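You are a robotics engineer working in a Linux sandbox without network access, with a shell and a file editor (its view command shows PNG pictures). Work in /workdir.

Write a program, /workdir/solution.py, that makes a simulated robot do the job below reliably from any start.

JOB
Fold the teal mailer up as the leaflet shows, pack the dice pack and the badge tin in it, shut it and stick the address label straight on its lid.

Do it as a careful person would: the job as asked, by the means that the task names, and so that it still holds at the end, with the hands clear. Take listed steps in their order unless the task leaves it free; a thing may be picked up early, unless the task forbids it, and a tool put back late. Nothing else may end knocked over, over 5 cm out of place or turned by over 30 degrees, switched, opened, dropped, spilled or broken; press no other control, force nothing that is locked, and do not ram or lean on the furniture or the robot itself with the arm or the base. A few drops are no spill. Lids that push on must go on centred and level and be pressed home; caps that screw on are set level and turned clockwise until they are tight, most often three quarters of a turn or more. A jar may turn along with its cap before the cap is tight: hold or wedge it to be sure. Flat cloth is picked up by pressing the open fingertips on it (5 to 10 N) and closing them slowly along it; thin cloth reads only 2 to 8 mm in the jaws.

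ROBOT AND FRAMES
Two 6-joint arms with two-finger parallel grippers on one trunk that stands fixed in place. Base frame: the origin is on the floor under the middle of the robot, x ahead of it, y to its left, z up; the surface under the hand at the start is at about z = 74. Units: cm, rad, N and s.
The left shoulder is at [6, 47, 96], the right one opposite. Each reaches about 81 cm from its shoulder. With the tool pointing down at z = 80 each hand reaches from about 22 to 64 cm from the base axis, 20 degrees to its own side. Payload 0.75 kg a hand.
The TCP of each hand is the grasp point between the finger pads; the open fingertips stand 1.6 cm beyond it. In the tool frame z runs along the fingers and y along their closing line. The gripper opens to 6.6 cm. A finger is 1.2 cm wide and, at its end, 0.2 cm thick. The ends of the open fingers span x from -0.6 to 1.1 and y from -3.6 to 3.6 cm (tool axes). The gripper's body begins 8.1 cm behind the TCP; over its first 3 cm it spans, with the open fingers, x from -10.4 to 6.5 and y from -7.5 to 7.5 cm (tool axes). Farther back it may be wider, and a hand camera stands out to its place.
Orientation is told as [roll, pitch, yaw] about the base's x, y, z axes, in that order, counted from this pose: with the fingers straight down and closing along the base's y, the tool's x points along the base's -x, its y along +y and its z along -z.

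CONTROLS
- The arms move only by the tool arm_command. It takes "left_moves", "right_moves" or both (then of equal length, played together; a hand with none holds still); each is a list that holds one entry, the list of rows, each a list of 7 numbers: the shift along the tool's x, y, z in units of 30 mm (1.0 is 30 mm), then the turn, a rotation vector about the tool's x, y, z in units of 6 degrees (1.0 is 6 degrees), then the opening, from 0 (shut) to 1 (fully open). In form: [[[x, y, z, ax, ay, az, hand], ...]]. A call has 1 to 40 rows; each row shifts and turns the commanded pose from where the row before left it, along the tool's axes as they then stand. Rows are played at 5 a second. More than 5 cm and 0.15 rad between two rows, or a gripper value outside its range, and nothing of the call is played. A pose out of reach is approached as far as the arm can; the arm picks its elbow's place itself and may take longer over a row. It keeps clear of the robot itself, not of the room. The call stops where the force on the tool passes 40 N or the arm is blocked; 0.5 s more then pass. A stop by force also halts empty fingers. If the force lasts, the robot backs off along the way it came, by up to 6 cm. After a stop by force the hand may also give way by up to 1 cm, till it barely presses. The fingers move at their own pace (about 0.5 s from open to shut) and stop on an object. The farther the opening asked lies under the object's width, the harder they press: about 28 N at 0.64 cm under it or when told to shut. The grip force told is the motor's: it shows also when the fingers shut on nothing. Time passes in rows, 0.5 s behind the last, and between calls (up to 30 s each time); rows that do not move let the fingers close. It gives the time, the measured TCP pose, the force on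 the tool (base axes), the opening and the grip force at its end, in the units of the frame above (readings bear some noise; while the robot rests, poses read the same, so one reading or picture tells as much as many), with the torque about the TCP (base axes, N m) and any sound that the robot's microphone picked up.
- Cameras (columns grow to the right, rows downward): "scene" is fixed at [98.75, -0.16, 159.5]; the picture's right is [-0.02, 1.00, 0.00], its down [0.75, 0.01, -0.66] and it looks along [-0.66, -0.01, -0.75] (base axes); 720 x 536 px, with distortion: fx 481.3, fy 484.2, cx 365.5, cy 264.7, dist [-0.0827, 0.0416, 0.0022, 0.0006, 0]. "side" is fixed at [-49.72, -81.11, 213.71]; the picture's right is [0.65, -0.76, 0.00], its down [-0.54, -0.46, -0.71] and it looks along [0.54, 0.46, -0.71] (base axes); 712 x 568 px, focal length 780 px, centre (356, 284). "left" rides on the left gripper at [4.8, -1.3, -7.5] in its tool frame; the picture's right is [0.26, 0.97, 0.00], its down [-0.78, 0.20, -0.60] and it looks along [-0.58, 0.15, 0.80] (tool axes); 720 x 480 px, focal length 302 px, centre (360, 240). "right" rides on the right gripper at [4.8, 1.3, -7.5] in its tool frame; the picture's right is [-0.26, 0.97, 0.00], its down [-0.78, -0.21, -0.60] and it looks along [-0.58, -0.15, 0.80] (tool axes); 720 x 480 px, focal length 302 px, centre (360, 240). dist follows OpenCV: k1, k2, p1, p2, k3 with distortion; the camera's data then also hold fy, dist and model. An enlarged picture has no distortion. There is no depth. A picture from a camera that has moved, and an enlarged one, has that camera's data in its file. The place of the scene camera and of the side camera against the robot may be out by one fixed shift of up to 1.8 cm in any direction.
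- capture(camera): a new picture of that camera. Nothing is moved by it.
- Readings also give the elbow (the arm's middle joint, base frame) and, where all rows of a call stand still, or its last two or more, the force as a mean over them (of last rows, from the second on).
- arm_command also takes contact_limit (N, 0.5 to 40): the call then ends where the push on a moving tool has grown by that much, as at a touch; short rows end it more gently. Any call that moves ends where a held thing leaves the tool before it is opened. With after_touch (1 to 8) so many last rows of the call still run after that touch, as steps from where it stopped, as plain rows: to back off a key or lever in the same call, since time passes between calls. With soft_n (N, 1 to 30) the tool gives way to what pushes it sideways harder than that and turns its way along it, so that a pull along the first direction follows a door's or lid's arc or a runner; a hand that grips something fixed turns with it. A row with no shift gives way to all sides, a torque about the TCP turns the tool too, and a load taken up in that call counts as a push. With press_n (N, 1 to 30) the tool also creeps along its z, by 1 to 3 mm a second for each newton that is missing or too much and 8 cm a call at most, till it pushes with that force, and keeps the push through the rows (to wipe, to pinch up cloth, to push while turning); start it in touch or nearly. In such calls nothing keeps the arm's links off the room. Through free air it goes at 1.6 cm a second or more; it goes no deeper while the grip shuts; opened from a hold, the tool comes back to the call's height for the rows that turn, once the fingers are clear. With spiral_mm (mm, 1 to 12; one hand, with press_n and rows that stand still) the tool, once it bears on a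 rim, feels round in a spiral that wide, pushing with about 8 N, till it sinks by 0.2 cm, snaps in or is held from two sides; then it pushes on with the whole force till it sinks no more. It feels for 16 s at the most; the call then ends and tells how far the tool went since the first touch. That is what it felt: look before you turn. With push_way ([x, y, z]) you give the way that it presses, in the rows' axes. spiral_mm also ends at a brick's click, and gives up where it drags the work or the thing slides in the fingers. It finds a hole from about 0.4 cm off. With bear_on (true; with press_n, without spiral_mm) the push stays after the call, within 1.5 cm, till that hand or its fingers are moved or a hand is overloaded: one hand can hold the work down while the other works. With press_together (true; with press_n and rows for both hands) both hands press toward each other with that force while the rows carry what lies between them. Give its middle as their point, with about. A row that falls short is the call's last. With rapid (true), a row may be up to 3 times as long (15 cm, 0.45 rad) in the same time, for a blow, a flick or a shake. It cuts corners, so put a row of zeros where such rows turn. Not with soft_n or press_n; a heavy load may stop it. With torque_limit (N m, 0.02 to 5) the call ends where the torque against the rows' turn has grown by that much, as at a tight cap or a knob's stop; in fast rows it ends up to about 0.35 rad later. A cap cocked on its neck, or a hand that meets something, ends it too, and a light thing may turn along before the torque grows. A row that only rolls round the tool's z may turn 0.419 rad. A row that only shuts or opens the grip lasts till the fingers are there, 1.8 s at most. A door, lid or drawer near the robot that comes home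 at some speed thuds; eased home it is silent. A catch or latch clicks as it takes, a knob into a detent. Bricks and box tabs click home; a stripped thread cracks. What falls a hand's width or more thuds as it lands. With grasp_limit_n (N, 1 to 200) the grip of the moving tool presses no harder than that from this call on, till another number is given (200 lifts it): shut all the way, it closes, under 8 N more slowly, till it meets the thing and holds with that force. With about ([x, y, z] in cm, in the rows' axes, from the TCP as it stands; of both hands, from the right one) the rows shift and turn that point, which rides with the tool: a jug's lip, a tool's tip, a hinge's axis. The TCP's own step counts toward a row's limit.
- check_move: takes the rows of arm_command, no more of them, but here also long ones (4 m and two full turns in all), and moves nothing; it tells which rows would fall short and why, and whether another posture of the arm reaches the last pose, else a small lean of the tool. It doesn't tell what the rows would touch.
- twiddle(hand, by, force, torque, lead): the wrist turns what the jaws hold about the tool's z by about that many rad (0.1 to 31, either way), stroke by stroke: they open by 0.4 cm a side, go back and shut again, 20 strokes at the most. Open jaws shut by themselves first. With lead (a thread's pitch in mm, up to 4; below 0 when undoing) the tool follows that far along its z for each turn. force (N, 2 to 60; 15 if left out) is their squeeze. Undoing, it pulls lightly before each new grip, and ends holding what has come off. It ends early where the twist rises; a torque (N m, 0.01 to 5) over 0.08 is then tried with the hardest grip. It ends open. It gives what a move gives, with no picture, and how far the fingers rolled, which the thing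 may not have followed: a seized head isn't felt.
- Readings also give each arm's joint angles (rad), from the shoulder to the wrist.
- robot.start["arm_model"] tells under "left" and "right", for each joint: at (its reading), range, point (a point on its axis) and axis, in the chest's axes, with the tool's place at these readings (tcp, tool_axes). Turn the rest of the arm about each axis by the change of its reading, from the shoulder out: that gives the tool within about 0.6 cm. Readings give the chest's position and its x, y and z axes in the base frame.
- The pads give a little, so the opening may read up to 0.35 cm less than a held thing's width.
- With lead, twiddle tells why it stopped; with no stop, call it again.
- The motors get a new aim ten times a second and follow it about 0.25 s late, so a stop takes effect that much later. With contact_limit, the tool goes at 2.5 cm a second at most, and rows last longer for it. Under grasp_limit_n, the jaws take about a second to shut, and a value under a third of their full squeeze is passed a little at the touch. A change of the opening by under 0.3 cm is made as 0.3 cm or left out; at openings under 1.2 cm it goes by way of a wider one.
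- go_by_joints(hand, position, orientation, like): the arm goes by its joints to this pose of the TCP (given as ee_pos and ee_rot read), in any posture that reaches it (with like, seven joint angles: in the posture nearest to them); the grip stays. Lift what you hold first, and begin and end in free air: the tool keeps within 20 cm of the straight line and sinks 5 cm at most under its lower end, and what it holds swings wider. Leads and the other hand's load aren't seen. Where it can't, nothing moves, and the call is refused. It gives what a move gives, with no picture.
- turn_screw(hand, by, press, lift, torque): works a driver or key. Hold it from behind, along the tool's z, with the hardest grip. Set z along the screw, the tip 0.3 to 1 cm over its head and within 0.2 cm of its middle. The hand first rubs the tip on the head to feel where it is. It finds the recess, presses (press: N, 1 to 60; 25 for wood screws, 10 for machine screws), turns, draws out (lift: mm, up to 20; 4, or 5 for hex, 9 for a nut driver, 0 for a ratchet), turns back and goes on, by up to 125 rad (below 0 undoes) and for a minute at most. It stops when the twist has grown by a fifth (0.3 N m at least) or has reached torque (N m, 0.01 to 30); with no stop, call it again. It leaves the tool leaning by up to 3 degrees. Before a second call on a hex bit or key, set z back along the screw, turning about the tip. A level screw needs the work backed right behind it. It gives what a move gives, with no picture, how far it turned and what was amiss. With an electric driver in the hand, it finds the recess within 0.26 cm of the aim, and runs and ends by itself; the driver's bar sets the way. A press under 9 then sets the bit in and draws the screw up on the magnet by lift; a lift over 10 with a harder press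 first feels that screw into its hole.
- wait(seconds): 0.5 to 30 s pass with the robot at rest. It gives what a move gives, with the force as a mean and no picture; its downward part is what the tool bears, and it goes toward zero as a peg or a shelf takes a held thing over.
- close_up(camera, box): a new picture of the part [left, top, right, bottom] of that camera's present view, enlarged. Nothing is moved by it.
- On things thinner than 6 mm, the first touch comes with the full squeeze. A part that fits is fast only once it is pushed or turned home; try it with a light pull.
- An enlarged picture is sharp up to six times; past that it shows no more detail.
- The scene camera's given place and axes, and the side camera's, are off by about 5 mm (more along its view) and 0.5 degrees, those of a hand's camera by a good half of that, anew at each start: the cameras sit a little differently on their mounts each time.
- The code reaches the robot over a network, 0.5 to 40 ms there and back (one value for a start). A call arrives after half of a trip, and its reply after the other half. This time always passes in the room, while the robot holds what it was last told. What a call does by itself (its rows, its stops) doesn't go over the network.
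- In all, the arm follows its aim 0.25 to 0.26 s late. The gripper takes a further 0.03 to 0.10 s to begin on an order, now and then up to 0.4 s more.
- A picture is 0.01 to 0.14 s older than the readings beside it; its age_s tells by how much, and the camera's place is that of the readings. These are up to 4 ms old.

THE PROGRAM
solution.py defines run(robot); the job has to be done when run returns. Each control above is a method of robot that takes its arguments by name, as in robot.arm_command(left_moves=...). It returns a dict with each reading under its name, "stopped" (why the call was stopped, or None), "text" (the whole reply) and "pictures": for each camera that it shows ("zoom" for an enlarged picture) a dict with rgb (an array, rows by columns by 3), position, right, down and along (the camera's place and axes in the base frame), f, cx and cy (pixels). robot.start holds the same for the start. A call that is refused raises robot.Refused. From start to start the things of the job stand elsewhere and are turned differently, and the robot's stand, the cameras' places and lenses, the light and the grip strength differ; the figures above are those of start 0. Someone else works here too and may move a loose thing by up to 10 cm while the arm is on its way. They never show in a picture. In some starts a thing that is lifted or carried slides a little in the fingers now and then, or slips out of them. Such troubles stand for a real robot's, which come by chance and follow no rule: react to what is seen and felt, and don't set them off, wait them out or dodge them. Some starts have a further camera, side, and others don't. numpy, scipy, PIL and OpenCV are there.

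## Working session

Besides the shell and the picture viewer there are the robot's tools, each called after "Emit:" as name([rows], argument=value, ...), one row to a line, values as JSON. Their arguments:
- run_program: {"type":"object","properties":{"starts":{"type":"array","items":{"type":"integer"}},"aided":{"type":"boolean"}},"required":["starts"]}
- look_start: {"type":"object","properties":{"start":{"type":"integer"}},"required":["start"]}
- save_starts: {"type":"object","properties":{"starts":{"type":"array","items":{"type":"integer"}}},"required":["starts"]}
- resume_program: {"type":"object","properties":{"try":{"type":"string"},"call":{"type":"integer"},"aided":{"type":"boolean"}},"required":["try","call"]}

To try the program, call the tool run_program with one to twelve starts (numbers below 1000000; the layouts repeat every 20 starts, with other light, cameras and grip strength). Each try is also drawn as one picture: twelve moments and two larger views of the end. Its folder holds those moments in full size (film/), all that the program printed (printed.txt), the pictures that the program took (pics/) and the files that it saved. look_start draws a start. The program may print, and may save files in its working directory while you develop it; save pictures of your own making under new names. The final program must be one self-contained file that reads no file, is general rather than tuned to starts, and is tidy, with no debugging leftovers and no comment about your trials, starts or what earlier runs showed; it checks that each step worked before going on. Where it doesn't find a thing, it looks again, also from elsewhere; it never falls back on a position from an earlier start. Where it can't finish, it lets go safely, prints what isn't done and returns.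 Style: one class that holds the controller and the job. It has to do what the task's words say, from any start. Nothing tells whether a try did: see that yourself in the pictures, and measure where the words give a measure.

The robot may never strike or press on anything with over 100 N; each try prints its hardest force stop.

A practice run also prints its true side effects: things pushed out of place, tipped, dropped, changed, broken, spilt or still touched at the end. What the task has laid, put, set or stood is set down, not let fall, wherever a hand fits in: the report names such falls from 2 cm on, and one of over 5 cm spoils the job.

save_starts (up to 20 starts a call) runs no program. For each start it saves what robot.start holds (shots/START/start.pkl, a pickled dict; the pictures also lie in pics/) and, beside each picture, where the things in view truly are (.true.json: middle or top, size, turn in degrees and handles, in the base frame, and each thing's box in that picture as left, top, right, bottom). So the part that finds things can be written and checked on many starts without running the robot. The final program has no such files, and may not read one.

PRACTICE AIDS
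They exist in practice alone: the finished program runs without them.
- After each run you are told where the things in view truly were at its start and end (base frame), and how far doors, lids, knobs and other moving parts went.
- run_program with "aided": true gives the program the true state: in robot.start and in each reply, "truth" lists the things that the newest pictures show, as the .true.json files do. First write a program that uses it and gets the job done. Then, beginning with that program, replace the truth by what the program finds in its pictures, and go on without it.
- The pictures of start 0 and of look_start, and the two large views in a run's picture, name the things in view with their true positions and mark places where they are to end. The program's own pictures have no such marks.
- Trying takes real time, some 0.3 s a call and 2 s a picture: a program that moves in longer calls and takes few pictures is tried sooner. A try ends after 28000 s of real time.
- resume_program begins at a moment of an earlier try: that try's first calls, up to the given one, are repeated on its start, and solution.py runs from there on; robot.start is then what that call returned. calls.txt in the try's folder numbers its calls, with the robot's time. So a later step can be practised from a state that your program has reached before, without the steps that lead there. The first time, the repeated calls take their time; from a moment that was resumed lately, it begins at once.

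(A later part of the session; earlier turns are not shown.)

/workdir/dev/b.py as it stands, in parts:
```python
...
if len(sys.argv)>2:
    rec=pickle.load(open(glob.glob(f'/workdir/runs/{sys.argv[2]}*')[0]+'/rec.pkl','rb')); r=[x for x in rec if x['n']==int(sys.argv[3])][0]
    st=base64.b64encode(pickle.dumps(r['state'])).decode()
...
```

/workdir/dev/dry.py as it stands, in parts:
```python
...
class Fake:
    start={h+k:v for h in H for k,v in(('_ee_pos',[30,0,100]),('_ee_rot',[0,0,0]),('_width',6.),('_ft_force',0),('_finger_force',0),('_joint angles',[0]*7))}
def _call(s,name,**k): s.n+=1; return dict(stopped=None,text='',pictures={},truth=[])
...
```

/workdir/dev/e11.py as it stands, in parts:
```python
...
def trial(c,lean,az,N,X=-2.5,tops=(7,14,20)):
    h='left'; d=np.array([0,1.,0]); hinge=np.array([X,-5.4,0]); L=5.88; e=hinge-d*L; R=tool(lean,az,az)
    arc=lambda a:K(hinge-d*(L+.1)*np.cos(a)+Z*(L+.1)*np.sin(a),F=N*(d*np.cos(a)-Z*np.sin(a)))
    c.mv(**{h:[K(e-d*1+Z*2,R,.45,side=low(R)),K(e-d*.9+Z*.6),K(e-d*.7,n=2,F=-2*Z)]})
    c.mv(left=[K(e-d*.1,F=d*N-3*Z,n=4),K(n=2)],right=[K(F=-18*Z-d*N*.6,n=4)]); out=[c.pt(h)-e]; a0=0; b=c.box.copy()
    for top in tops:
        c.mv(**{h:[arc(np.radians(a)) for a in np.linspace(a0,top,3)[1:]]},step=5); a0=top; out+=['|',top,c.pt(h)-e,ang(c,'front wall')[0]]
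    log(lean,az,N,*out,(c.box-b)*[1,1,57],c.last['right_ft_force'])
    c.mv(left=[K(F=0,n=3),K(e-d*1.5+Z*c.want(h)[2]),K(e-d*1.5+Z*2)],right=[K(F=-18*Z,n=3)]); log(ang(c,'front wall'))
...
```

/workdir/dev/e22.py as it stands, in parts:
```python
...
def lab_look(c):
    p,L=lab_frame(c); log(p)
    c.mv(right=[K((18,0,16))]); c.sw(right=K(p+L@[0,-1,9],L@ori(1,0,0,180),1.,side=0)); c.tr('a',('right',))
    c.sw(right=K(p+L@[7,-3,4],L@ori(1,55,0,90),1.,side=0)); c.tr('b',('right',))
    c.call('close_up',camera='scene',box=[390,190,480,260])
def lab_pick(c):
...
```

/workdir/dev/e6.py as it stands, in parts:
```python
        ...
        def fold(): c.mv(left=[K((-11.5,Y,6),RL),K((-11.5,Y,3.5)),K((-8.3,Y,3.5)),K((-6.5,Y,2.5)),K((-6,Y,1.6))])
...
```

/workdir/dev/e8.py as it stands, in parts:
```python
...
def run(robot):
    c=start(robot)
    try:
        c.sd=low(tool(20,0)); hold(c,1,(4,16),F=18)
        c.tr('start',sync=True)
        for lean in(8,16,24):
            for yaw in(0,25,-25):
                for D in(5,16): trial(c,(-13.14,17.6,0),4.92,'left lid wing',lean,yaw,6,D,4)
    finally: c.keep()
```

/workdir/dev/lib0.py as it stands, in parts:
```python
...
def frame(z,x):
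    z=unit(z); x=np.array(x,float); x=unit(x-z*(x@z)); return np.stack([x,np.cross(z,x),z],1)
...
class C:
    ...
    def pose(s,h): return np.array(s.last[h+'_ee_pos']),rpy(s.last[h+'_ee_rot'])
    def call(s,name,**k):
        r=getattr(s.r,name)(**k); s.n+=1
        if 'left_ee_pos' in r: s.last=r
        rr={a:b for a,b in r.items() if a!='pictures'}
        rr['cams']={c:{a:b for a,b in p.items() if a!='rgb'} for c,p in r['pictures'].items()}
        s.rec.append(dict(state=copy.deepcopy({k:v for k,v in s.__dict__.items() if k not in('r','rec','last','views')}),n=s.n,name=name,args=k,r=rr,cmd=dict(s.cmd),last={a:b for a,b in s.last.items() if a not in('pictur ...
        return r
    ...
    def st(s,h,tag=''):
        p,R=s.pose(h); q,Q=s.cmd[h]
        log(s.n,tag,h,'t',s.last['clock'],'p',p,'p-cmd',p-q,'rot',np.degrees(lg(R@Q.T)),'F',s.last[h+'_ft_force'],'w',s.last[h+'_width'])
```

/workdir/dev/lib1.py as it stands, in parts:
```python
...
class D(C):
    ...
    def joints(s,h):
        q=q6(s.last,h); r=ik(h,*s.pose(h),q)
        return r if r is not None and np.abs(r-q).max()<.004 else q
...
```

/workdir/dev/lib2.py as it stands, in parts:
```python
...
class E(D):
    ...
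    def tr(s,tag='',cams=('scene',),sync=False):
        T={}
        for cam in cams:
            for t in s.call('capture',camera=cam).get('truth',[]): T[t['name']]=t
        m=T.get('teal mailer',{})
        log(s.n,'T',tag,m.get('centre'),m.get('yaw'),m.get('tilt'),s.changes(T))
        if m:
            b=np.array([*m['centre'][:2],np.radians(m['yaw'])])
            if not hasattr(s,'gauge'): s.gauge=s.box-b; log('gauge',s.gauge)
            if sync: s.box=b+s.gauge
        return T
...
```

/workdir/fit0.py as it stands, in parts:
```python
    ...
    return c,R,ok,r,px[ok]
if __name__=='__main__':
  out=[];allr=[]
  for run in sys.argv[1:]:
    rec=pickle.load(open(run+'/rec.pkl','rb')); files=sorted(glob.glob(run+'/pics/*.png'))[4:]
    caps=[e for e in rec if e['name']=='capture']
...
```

```bash
mkdir -p /workdir/src && cd /workdir/src && cat > a_base.py <<'E'
"""Folds the teal mailer, packs the dice pack and the badge tin, shuts it and labels its lid.

The work is laid out in the mailer's frame: X along the front wall to the robot's right, Y toward the lid,
Z up from the table (cm, degrees, N). The hand cameras first calibrate both arms on the flat blank; from then
on a hinged model of the blank is fitted to their pictures to follow the mailer and to check every fold.
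"""
import cv2
import numpy as np
from scipy.ndimage import map_coordinates
from scipy.optimize import least_squares
from scipy.spatial.transform import Rotation

LEFT, RIGHT = -1, 1
HANDS = {LEFT: 'left', RIGHT: 'right'}
UP = np.array([0, 0, 1.])
DOWN = np.diag([-1., 1, -1])
TABLE = 74.
SQUARE = -np.pi / 2

UPPER_ARM, FOREARM, ELBOW_OFFSET = np.hypot(30, 6), 30., np.arctan2(6, 30)
FLANGE = np.array([[0, 0, 1.], [0, 1, 0], [-1, 0, 0]])
Q_LOW = np.array([-3.054, -1.815, .035, -3.054, -1.833, -3.054])
Q_HIGH = np.array([3.054, 1.222, 3.107, 3.054, 2.199, 3.054])
STIFFNESS = np.array([43, 265, 227, 10, 37, 10.])
SAG = np.array([0, .0028, .0016, .013, 0, 0])
FRICTION = np.array([.0023, .0025, .001, .0033, .0033, .002])
LOAD_FRICTION = np.array([0, .00145, .0017, 0, 0, 0])
TIP = np.array([.31, 0, 1.6])
FOCAL, CENTRE = 302.1, np.array([359.5, 239.5])

# Calibration of one arm: six joint offsets, a shift of its base, a shift and a turn of its camera.
CAL_MEAN = np.r_[np.radians([1, 0, 0, -3.5, 1, 0]), np.zeros(9)]
CAL_SPREAD = np.r_[np.radians([1.5, .7, .7, 3, 1.2, 2]), [.5] * 3, [.25] * 3, [.006] * 3]


def vec(*values):
    return np.array(values, float)


def unit(v):
    return np.asarray(v, float) / np.linalg.norm(v)


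def turn(rotvec):
    return cv2.Rodrigues(np.asarray(rotvec, float))[0]


def turn_vector(R):
    return Rotation.from_matrix(R).as_rotvec()


def rx(degrees):
    return turn([np.radians(degrees), 0, 0])


def ry(degrees):
    return turn([0, np.radians(degrees), 0])


def rz(degrees):
    return turn([0, 0, np.radians(degrees)])


def lean(side, inward, back=0, roll=0):
    """Tool axes: the tip leans inward and toward the lid; at roll 0 the jaws close along X."""
    return ry(side * inward) @ rx(back) @ rz(90 - side * roll) @ DOWN


def tilt(side, by, azimuth, roll=0):
    """Tool axes: the tip leans by an angle toward an azimuth counted from inward toward the lid."""
    a = np.radians(azimuth)
    return turn(np.radians(by) * vec(np.sin(a), side * np.cos(a), 0)) @ rz(90 - side * roll) @ DOWN


def lower(R):
    """Which finger's tip is the lower one."""
    return -np.sign(R[2, 1])


def fingertip(opening, finger):
    return TIP + [0, finger * (opening * 3.3 + .1), 0]


def key(at=None, R=None, jaw=None, rows=1, push=None, finger=None):
    """A waypoint of a fingertip (finger 0: midway between both); what is left out stays as it is."""
    return dict(at=at, R=R, jaw=jaw, rows=rows, push=push, finger=finger)


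def arm_chain(side, q):
    """TCP, tool axes, and the joints' axes and places in the base frame."""
    shoulder = vec(6, -47 * side, 96)
    waist = turn([0, 0, side * q[0]])
    upper = waist @ turn([0, q[1], 0])
    fore = upper @ turn([0, q[2] - np.pi / 2, 0])
    rolled = fore @ turn([side * q[3], 0, 0])
    hand = rolled @ turn([0, q[4], 0])
    elbow = shoulder + upper @ [6, 0, 30]
    wrist = elbow + fore[:, 0] * FOREARM
    axes = np.array([side * UP, waist[:, 1], waist[:, 1], side * fore[:, 0], rolled[:, 1], side * hand[:, 0]])
    places = np.array([shoulder, shoulder, elbow, wrist, wrist, wrist])
    return wrist + hand[:, 0] * 20, hand @ turn([side * q[5], 0, 0]) @ FLANGE, axes, places


def arm_joints(side, tcp, R):
    """Joint angles for a TCP pose, or None where it is out of reach."""
    w = tcp - 20 * R[:, 2] - [6, -47 * side, 96]
    cosine = (w @ w - UPPER_ARM ** 2 - FOREARM ** 2) / (2 * UPPER_ARM * FOREARM)
    if abs(cosine) >= 1:
        return None
    heading, bend = np.arctan2(w[1], w[0]), np.arccos(cosine)
    rise = np.arctan2(np.hypot(w[0], w[1]), w[2]) - np.arctan2(FOREARM * np.sin(bend), UPPER_ARM + FOREARM * cosine)
    M = (turn([0, 0, heading]) @ turn([0, rise + bend - np.pi / 2, 0])).T @ R @ FLANGE.T
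    return vec(side * heading, rise - ELBOW_OFFSET, bend + ELBOW_OFFSET, side * np.arctan2(M[1, 0], -M[2, 0]),
               np.arccos(np.clip(M[0, 0], -1, 1)), side * np.arctan2(M[0, 1], M[0, 2]))


def gravity_torque(side, q):
    tcp, R, axes, places = arm_chain(side, q)
    masses = [((places[1] + places[2]) / 2, .8, 2), ((places[2] + places[3]) / 2, .9, 3),
              (tcp - R[:, 2] * 11 - R[:, 0] * 2.5, .9, 6)]
    return sum((np.cross(axes, at - places) @ -UP) * .098 * kg * (np.arange(6) < joints) for at, kg, joints in masses)


def blank_panels():
    """The flat blank: name -> (parent, point on the crease, crease axis, outline counter-clockwise)."""
    def mirrored(half):
        return half + [(-x, y) for x, y in half[::-1]]

    def flipped(half):
        return [(x, -y) for x, y in half[::-1]]

    panels = {
        'base': (None, None, None, mirrored([(9.33, -5.4), (9.33, 5.4)])),
        'front': ('base', (0, -5.4), (-1, 0, 0), mirrored([(.5, -10.4), (1, -11.28), (9, -11.28), (9, -5.4)])),
        'back': ('base', (0, 5.4), (1, 0, 0), mirrored([(9, 5.4), (9, 11.29)])),
        'lid': ('back', (0, 11.29), (1, 0, 0), mirrored([(8.22, 11.29), (8.22, 21.73)])),
        'tuck': ('lid', (0, 21.73), (1, 0, 0), mirrored([(7.67, 21.73), (7.67, 25), (7.4, 26), (6.67, 26.73), (5.67, 27)]))}
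    ear = [(9, 5.74), (13.45, 5.74), (13.9, 6.1), (13.9, 9.5), (11.3, 10.95), (9, 11.05)]
    tabbed = [(21.57, 1.9), (21.92, 2), (21.92, 3.75), (21.57, 3.85), (21.57, 4.8), (15.92, 5.06)]
    wing = [(8.22, 11.4), (9.32, 11.87), (10.44, 12.56), (11.9, 14.11), (13.14, 16.02), (13.14, 19.3), (8.22, 21.06)]
    for side, hand in HANDS.items():
        for name, parent, crease, outline in (
                ('front ear', 'front', 9, flipped(ear)), ('back ear', 'back', 9, ear), ('wing', 'lid', 8.22, wing),
                ('outer wall', 'base', 9.33, [(9.33, -5.51), (15.23, -5.51), (15.23, 5.51), (9.33, 5.51)]),
                ('wall top', hand + ' outer wall', 15.23, [(15.23, -5.08), (15.92, -5.08), (15.92, 5.08), (15.23, 5.08)]),
                ('inner wall', hand + ' wall top', 15.92, flipped(tabbed) + tabbed)):
            panels[f'{hand} {name}'] = (parent, (side * crease, 0), (0, -side, 0), [(side * x, y) for x, y in outline][::side])
    return panels


PANELS = blank_panels()
NAMES = list(PANELS)
CARD = .3


def panel_frames(folds):
    """Turn and shift of every panel from its place in the flat blank, for crease angles by name."""
    turns, shifts = [np.eye(3)], [np.zeros(3)]
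    for name in NAMES[1:]:
        parent, point, axis, _ = PANELS[name]
        R, t = turns[NAMES.index(parent)], shifts[NAMES.index(parent)]
        Q, p = turn(np.radians(folds.get(name, 0)) * vec(*axis)), vec(*point, CARD / 2)
        turns.append(R @ Q)
        shifts.append(t + R @ (p - Q @ p))
    return np.array(turns), np.array(shifts)


def on_panel(folds, name, x, y, z=CARD / 2):
    """Where a point of the flat blank lies under the given folds, and how its panel is turned."""
    turns, shifts = panel_frames(folds)
    i = NAMES.index(name)
    return shifts[i] + turns[i] @ [x, y, z], turns[i]


def blank_chart():
    """A picture of the flat blank, 20 px per cm, that holds each panel's number and -1 beside the card."""
    chart = np.full((1200, 1200), -1, np.int32)
    for i, name in enumerate(NAMES):
        cv2.fillPoly(chart, [np.round((np.array(PANELS[name][3]) + 30) * 20).astype(np.int32)], i)
    return chart


CHART = blank_chart()


def panel_at(points):
    cell = np.clip(np.round((points[..., :2] + 30) * 20), 0, 1199).astype(int)
    return CHART[cell[..., 1], cell[..., 0]]


def rim_points(outline, gap):
    """Points along a counter-clockwise outline, and the outward normals there."""
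    points, normals = [], []
    for a, b in zip(np.array(outline, float), np.roll(outline, -1, 0)):
        count = int(np.linalg.norm(b - a) / gap)
        for u in (np.arange(count) + .5) / max(count, 1):
            points.append([*(a + (b - a) * u), 0])
            normals.append(unit([b[1] - a[1], a[0] - b[0], 0]))
    return np.array(points), np.array(normals)


def blank_rims():
    rims = [rim_points(PANELS[name][3], .5) for name in NAMES]
    points, normals = (np.vstack(part) for part in zip(*rims))
    panel = np.concatenate([np.full(len(rim[0]), i) for i, rim in enumerate(rims)])
    return points, normals, panel, panel_at(points + normals * .1) < 0


RIM, RIM_NORMAL, RIM_PANEL, RIM_CUT = blank_rims()


def finger_rims():
    """Points on the outline of the open fingers as a hand camera sees them, and the outline's direction."""
    points, directions = [], []
    for finger in (1, -1):
        a, b, c = vec(-.176, 3.338, 1.588), vec(.803, 3.338, 1.588), vec(.803, 3.612, 1.588)
        for start, end, steps in ((a, b, np.linspace(.2, .8, 8)), (a + [-1.05, .282, -3], a, np.linspace(0, .9, 10)),
                                  (c, c + [.538, .975, -2.5], np.linspace(.12, 1, 10))):
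            points += [(start + (end - start) * u) * [1, finger, 1] for u in steps]
            directions += [unit(end - start) * [finger, 1, finger]] * len(steps)
    return np.array(points), np.array(directions)


def project(points, eye, axes):
    """Pixels and depths of points for a hand camera."""
    d = (points - eye) @ axes
    depth = np.maximum(d[..., 2], .5)
    return d[..., :2] / depth[..., None] * FOCAL + CENTRE, depth


def rays(pixels, axes):
    return np.c_[(pixels - CENTRE) / FOCAL, np.ones(len(pixels))] @ axes.T


def across(pixels, ahead):
    """Unit normals of the picture lines from pixels to ahead."""
    t = ahead - pixels
    return np.c_[-t[:, 1], t[:, 0]] / (np.linalg.norm(t, axis=1)[:, None] + 1e-9)


def sample(image, pixels, outside=0.):
    return map_coordinates(image, [pixels[..., 1], pixels[..., 0]], order=1, cval=outside)


def find_edges(image, pixels, normals, reach, hidden):
    """Looks along each normal, reach pixels either way, for the best fall in the image: its place and size."""
    step = np.maximum(reach / 16, .4)[:, None]
    offsets, half = step * np.arange(-16, 17), np.maximum(step, 1.2)

    def along(image, offsets, outside=0.):
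        return sample(image, pixels[:, None] + normals[:, None] * offsets[..., None], outside)

    fall = np.clip(along(image, offsets - half) - along(image, offsets + half), 0, None)
    fall *= (along(hidden, offsets, 1.) < .1) & (np.abs(offsets) <= np.maximum(reach, 2.5)[:, None])
    best = (fall * (1 - .02 * np.abs(np.arange(-16, 17)))).argmax(1)
    weight = fall * (np.abs(offsets - offsets[np.arange(len(best)), best, None]) <= 1.7 * half)
    shift = (weight * offsets).sum(1) / (weight.sum(1) + 1e-9)
    return pixels + normals * shift[:, None], fall.max(1)


def box_frame(pose):
    return vec(pose[0], pose[1], TABLE), turn([0, 0, pose[2]])


def soften(residuals, scale):
    """Residuals whose squares grow only slowly past the scale, so that stray edges count for little."""
    return np.sign(residuals) * scale * np.sqrt(np.log1p((residuals / scale) ** 2))
E
cat > c_vision.py <<'E'
    # Seeing

    def lens(self, side, cal):
        """Place and axes of a hand's camera in its tool frame."""
        axes = np.array([[-.256 * side, .9667, 0], [-.775, -.205 * side, -.597], [-.577, -.153 * side, .802]]).T
        return vec(4.81, 1.28 * side, -7.53) + cal[9:12], turn(cal[12:15]) @ Rotation.from_matrix(axes).as_matrix()

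    def camera(self, side, q, cal):
        tcp, R = self.true_pose(side, q, cal)
        eye, axes = self.lens(side, cal)
        return tcp + R @ eye, R @ axes

    def look(self, side):
        """A picture of one hand's camera, with where it is teal and where the dark robot hides the view."""
        rgb = self.call('capture', camera=HANDS[side])['pictures'][HANDS[side]]['rgb']
        return self.make_view(side, self.joints(side), rgb)

    def make_view(self, side, q, rgb):
        image = cv2.GaussianBlur(rgb.astype(np.float32), (0, 0), .6)
        cyan = (image[..., 1] + image[..., 2]) / 2
        tealness = (cyan - image[..., 0]) / (cyan + 12)
        dark = ((image.max(2) < 115) & (tealness < .25) & (tealness > -.3)).astype(np.uint8)
        dark = cv2.morphologyEx(dark, cv2.MORPH_OPEN, np.ones((11, 11)))
        dark[[0, -1]] = dark[:, [0, -1]] = 1
        eye, axes = self.camera(side, q, self.cal[side])
        return dict(side=side, q=q, eye=eye, axes=axes, image=image, teal=np.clip((tealness - .12) / .3, 0, 1),
                    hidden=cv2.dilate(dark, np.ones((7, 7))).astype(np.float32))

    def card_frames(self, pose, folds):
        origin, B = box_frame(pose)
        turns, shifts = panel_frames(folds)
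        return B @ turns, origin + shifts @ B.T

    def card_edges(self, view, pose, folds, reach):
        """Seeks the card's edges that should show in a view, reach cm around where the model has them.

        Returns the edge points in the flat blank, their panels, the pixels found with their normals,
        and for each point whether it was found.
        """
        turns, shifts = self.card_frames(pose, folds)
        eye, axes = view['eye'], view['axes']
        eyes = np.einsum('pji,pj->pi', turns, eye - shifts)
        flat = RIM + UP * CARD * (eyes[RIM_PANEL, 2:] > CARD / 2)
        R = turns[RIM_PANEL]
        points = np.einsum('nij,nj->ni', R, flat) + shifts[RIM_PANEL]
        outward = np.einsum('nij,nj->ni', R, RIM_NORMAL)
        pixels, depth = project(points, eye, axes)
        normals = across(pixels, project(points + np.cross(R[:, :, 2], outward) * .05, eye, axes)[0])
        normals *= np.sign(((project(points + outward * .05, eye, axes)[0] - pixels) * normals).sum(1))[:, None]
        to_eye = (eye - points) / np.linalg.norm(eye - points, axis=1)[:, None]

        def first_card(pixels):
            way = np.einsum('pji,nj->npi', turns, rays(pixels, axes))
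            far = (CARD / 2 - eyes[:, 2]) / (way[..., 2] + 1e-9)
            hit = (panel_at(eyes + way * far[..., None]) == np.arange(len(NAMES))) & (far > 0)
            return np.where(hit & (np.arange(len(NAMES)) != RIM_PANEL[:, None]), far, np.inf).min(1)

        cut_shows = RIM_CUT & (CARD * FOCAL / depth * (outward * to_eye).sum(1) > 2)
        shows = (first_card(pixels) > depth - .4) & (cut_shows | np.isinf(first_card(pixels + 3 * normals)))
        shows &= (depth > 4) & (np.abs((R[:, :, 2] * to_eye).sum(1)) > .2) & (sample(view['hidden'], pixels, 1.) < .1)
        found, fall = find_edges(view['teal'], pixels[shows], normals[shows], reach * FOCAL / depth[shows], view['hidden'])
        return flat[shows], RIM_PANEL[shows], found, normals[shows], fall > .35

    def misfit(self, edges, frames, eye, axes):
        """How far the found edges lie from the model's, in cm."""
        flat, panel, found, normals, seen = edges
        pixels, depth = project(np.einsum('nij,nj->ni', frames[0][panel], flat) + frames[1][panel], eye, axes)
        return (((pixels - found) * normals).sum(1) * depth / FOCAL)[seen]

    def fit_card(self, views, pose, folds, free, reaches=(1.5, 1.5, .9, .5, .3, .2)):
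        """Fits the mailer's pose and the free creases to the views: the pose, the folds and what was found."""
        start = x = np.r_[pose, [folds[name] for name in free]]
        spread = np.r_[2, 2, .1, [15.] * len(free)]

        def state(x):
            return x[:3], {**folds, **dict(zip(free, x[3:]))}

        for reach in reaches:
            edges = [self.card_edges(view, *state(x), reach) for view in views]

            def residuals(x):
                frames = self.card_frames(*state(x))
                misfits = [self.misfit(e, frames, view['eye'], view['axes']) for e, view in zip(edges, views)]
                return np.r_[soften(np.concatenate(misfits), reach / 3) * 4, (x - start) / spread]

            x = least_squares(residuals, x, x_scale=spread, max_nfev=8).x
        return *state(x), np.concatenate([e[4] for e in edges])

    def best_fold(self, views, name, angles):
        """The angle of one crease at which most edges of the panels that it carries are found."""
        carried = [NAMES.index(name)]
        for i, child in enumerate(NAMES[1:], 1):
            if NAMES.index(PANELS[child][0]) in carried:
                carried.append(i)
        scores = []
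        for angle in angles:
            edges = [self.card_edges(view, self.box, {**self.folds, name: angle}, .25) for view in views]
            scores.append(sum((np.where(e[4], 1, -.5) * np.isin(e[1], carried)).sum() for e in edges))
        return angles[int(np.argmax(scores))], max(scores)
E
cat > /workdir/dev/vt.py <<'E'
# offline vision test on old (lib2) runs
import sys,glob,pickle,time
src=open('/workdir/src/a_base.py').read()+'class V:\n'+open('/workdir/src/c_vision.py').read()+'''
    def true_pose(self,side,q,cal):
        p,R=arm_chain(side,q+cal[:6])[:2]; return p+cal[6:9],R
'''
exec(src)
AB={''.join(w[0] for w in {'front':'front wall','back':'back wall','tuck':'tuck flap'}.get(n,n.replace(' wing',' lid wing')).split()):n for n in NAMES[1:]}
def load(run):
    d=glob.glob(f'/workdir/runs/{run}*')[0]; rec=pickle.load(open(d+'/rec.pkl','rb')); pics=[p for p in sorted(glob.glob(d+'/pics/*.png')) if '/000_' not in p]
    caps=[r for r in rec if r['name'] in('capture','close_up')]; assert len(caps)==len(pics),(len(caps),len(pics)); out=[]
    for r,p in zip(caps,pics):
        h=r['args']['camera']
        if h=='scene' or r['name']!='capture': continue
        nxt=[x for x in rec if x['n']>r['n'] and x['name']!='capture']; st=(nxt[0] if nxt else r)['state']
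        f={n:0. for n in NAMES[1:]}; f.update({AB[k]:v for k,v in st.get('seen',{}).items() if k in AB}); T={t['name']:t for x in rec if r['n']-2<=x['n']<=r['n'] for t in x['r'].get('truth',[])}
        if 'teal mailer' not in T: continue
        m=T['teal mailer']; out.append(dict(n=r['n'],h=h,pic=p,q=np.delete(r['last'][h+'_joint angles'],2),cal=st['cal'],folds=f,pose=np.array([*m['centre'][:2],np.radians(m['yaw'])])+st['gauge']))
    return out
v=V()
def view(o):
    v.cal={-1:o['cal']['left'],1:o['cal']['right']}; return v.make_view(-1 if o['h']=='left' else 1,o['q'],cv2.imread(o['pic'])[...,::-1])
def draw(w,pose,folds,reach=.2):
    im=np.ascontiguousarray(w['image'][...,::-1]).astype(np.uint8); im[w['hidden']>.5]//=2; im[...,2][w['hidden']>.5]+=40
    e=v.card_edges(w,pose,folds,reach); fr=v.card_frames(pose,folds); px=project(np.einsum('nij,nj->ni',fr[0][e[1]],e[0])+fr[1][e[1]],w['eye'],w['axes'])[0]
    for p,s in zip(px,e[4]): cv2.circle(im,tuple(np.round(p).astype(int)),2,(0,255,255) if s else (0,0,255),-1)
    return im
def sheet(ims,cols,w=480):
    ims=[cv2.resize(i,(w,w*2//3),interpolation=cv2.INTER_AREA) for i in ims]
    while len(ims)%cols: ims.append(ims[0]*0)
    cv2.imwrite('/workdir/v/a.png',np.vstack([np.hstack(ims[i:i+cols]) for i in range(0,len(ims),cols)]))
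if __name__=='__main__':
    rng=np.random.default_rng(0); ims=[]
    for run in sys.argv[1:]:
        for o in load(run):
            w=view(o); t=time.time(); free=[n for n in('front','back') if abs(o['folds'][n])>3]
            p,f,s=v.fit_card([w],o['pose']+rng.normal(size=3)*[.5,.5,.03],o['folds'],free)
            print(run,o['n'],o['h'],np.round((p-o['pose'])*[1,1,57.3],2),{n:round(float(f[n]-o['folds'][n]),1) for n in free},s.sum(),len(s),round(time.time()-t,2))
            im=draw(w,p,f); cv2.putText(im,f"{run} {o['n']}",(5,25),0,1,(0,0,255),2); ims.append(im)
    sheet(ims[:12],3)
E
cd /workdir && python3 dev/vt.py 044
```

```text
Traceback (most recent call last):
  File "/workdir/dev/vt.py", line 35, in <module>
    for o in load(run):
             ~~~~^^^^^
  File "/workdir/dev/vt.py", line 11, in load
    caps=[r for r in rec if r['name'] in('capture','close_up')]; assert len(caps)==len(pics),(len(caps),len(pics)); out=[]
                                                                        ^^^^^^^^^^^^^^^^^^^^
AssertionError: (42, 43)
```

View /workdir/v/a.png

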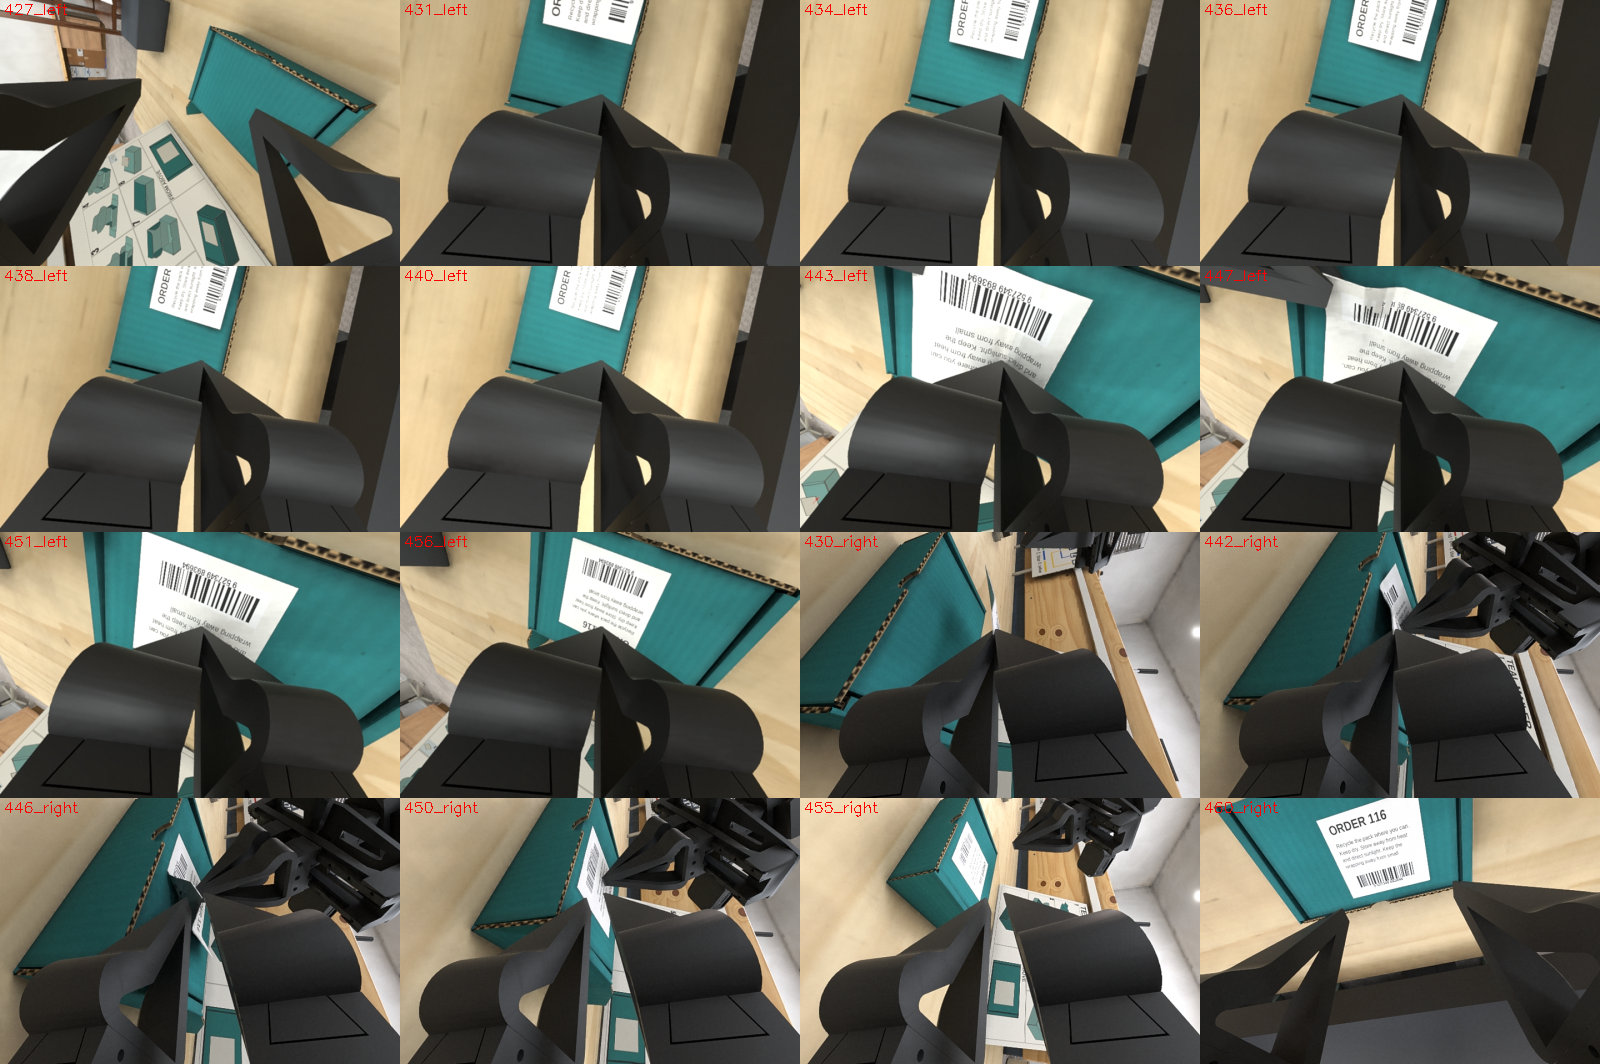

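```bash
cd /workdir && sed -i 's/assert len(caps)==len(pics),(len(caps),len(pics)); out=\[\]/pics=pics[-len(caps):]; out=[]/' dev/vt.py && rm v/a.png && python3 dev/vt.py 044
```

```text
044 62 right [-0.21  0.08 -0.41] {'back': 0.9} 68 82 0.27
044 66 right [-0.03  0.04 -0.78] {'back': -0.3} 65 72 0.31
044 74 right [-0.01  0.16 -0.28] {'back': -8.1} 76 77 0.21
044 98 right [0.12 0.07 0.1 ] {'front': 0.0, 'back': 0.3} 49 111 0.35
044 101 right [-0.03  0.02  0.39] {'front': 0.9, 'back': -1.7} 58 120 0.36
044 107 right [-0.1   0.02  0.08] {'front': 0.9, 'back': -2.9} 57 120 0.24
044 111 right [-0.08  0.01  0.01] {'front': 0.8, 'back': -2.8} 56 119 0.37
044 115 right [-0.11  0.01  0.18] {'front': 0.7, 'back': -2.6} 57 119 0.37
044 119 right [-0.1   0.02  0.1 ] {'front': 0.5, 'back': -2.6} 57 118 0.29
044 129 left [-0.17 -0.18 -1.23] {'front': -1.2, 'back': 0.2} 46 46 0.27
044 138 left [-0.03 -0.18  0.43] {'front': 0.0, 'back': -2.9} 42 51 0.22
044 139 right [0.05 0.34 0.05] {'front': -1.1, 'back': -0.1} 38 50 0.25
044 142 right [0.13 0.25 0.15] {'front': -1.0, 'back': -0.2} 37 49 0.22
044 146 right [ 0.08  0.33 -0.09] {'front': -0.8, 'back': 0.2} 38 50 0.2
044 149 right [ 0.11  0.33 -0.42] {'front': -0.6, 'back': -0.1} 38 50 0.21
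044 152 right [ 0.07  0.39 -0.23] {'front': -0.8, 'back': -0.2} 38 49 0.19
044 155 right [ 0.12  0.37 -0.41] {'front': -1.0, 'back': -0.5} 38 49 0.2
044 159 right [ 0.09  0.37 -0.22] {'front': -1.1, 'back': -0.5} 38 50 0.31
```

```bash
cd /workdir; ls; ls src dev; wc -l src/* dev/*.py
```

```text
cal.pkl
dev
fit0.py
fit1.py
fit2.py
geo.py
pics
rect.py
runs
shots
solution.py
src
start0
t.py
v
dev:
b.py
dry.py
e1.py
e10.py
e11.py
e12.py
e13.py
e14.py
e15.py
e16.py
e17.py
e18.py
e19.py
e2.py
e20.py
e21.py
e22.py
e3.py
e4.py
e5.py
e6.py
e7.py
e8.py
e9.py
geom.py
kin.py
l
lib0.py
lib1.py
lib2.py
m
model.py
off.py
vt.py

src:
a_base.py
c_vision.py
  267 src/a_base.py
   99 src/c_vision.py
    6 dev/b.py
   35 dev/dry.py
   20 dev/e1.py
   30 dev/e10.py
   22 dev/e11.py
   33 dev/e12.py
   34 dev/e13.py
   18 dev/e14.py
   70 dev/e15.py
   15 dev/e16.py
   73 dev/e17.py
   18 dev/e18.py
   13 dev/e19.py
   33 dev/e2.py
   41 dev/e20.py
   22 dev/e21.py
   30 dev/e22.py
   26 dev/e3.py
   14 dev/e4.py
   12 dev/e5.py
   14 dev/e6.py
   37 dev/e7.py
   19 dev/e8.py
   23 dev/e9.py
   36 dev/geom.py
   28 dev/kin.py
   59 dev/lib0.py
  159 dev/lib1.py
   66 dev/lib2.py
   26 dev/model.py
   49 dev/off.py
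   40 dev/vt.py
 1487 total
```

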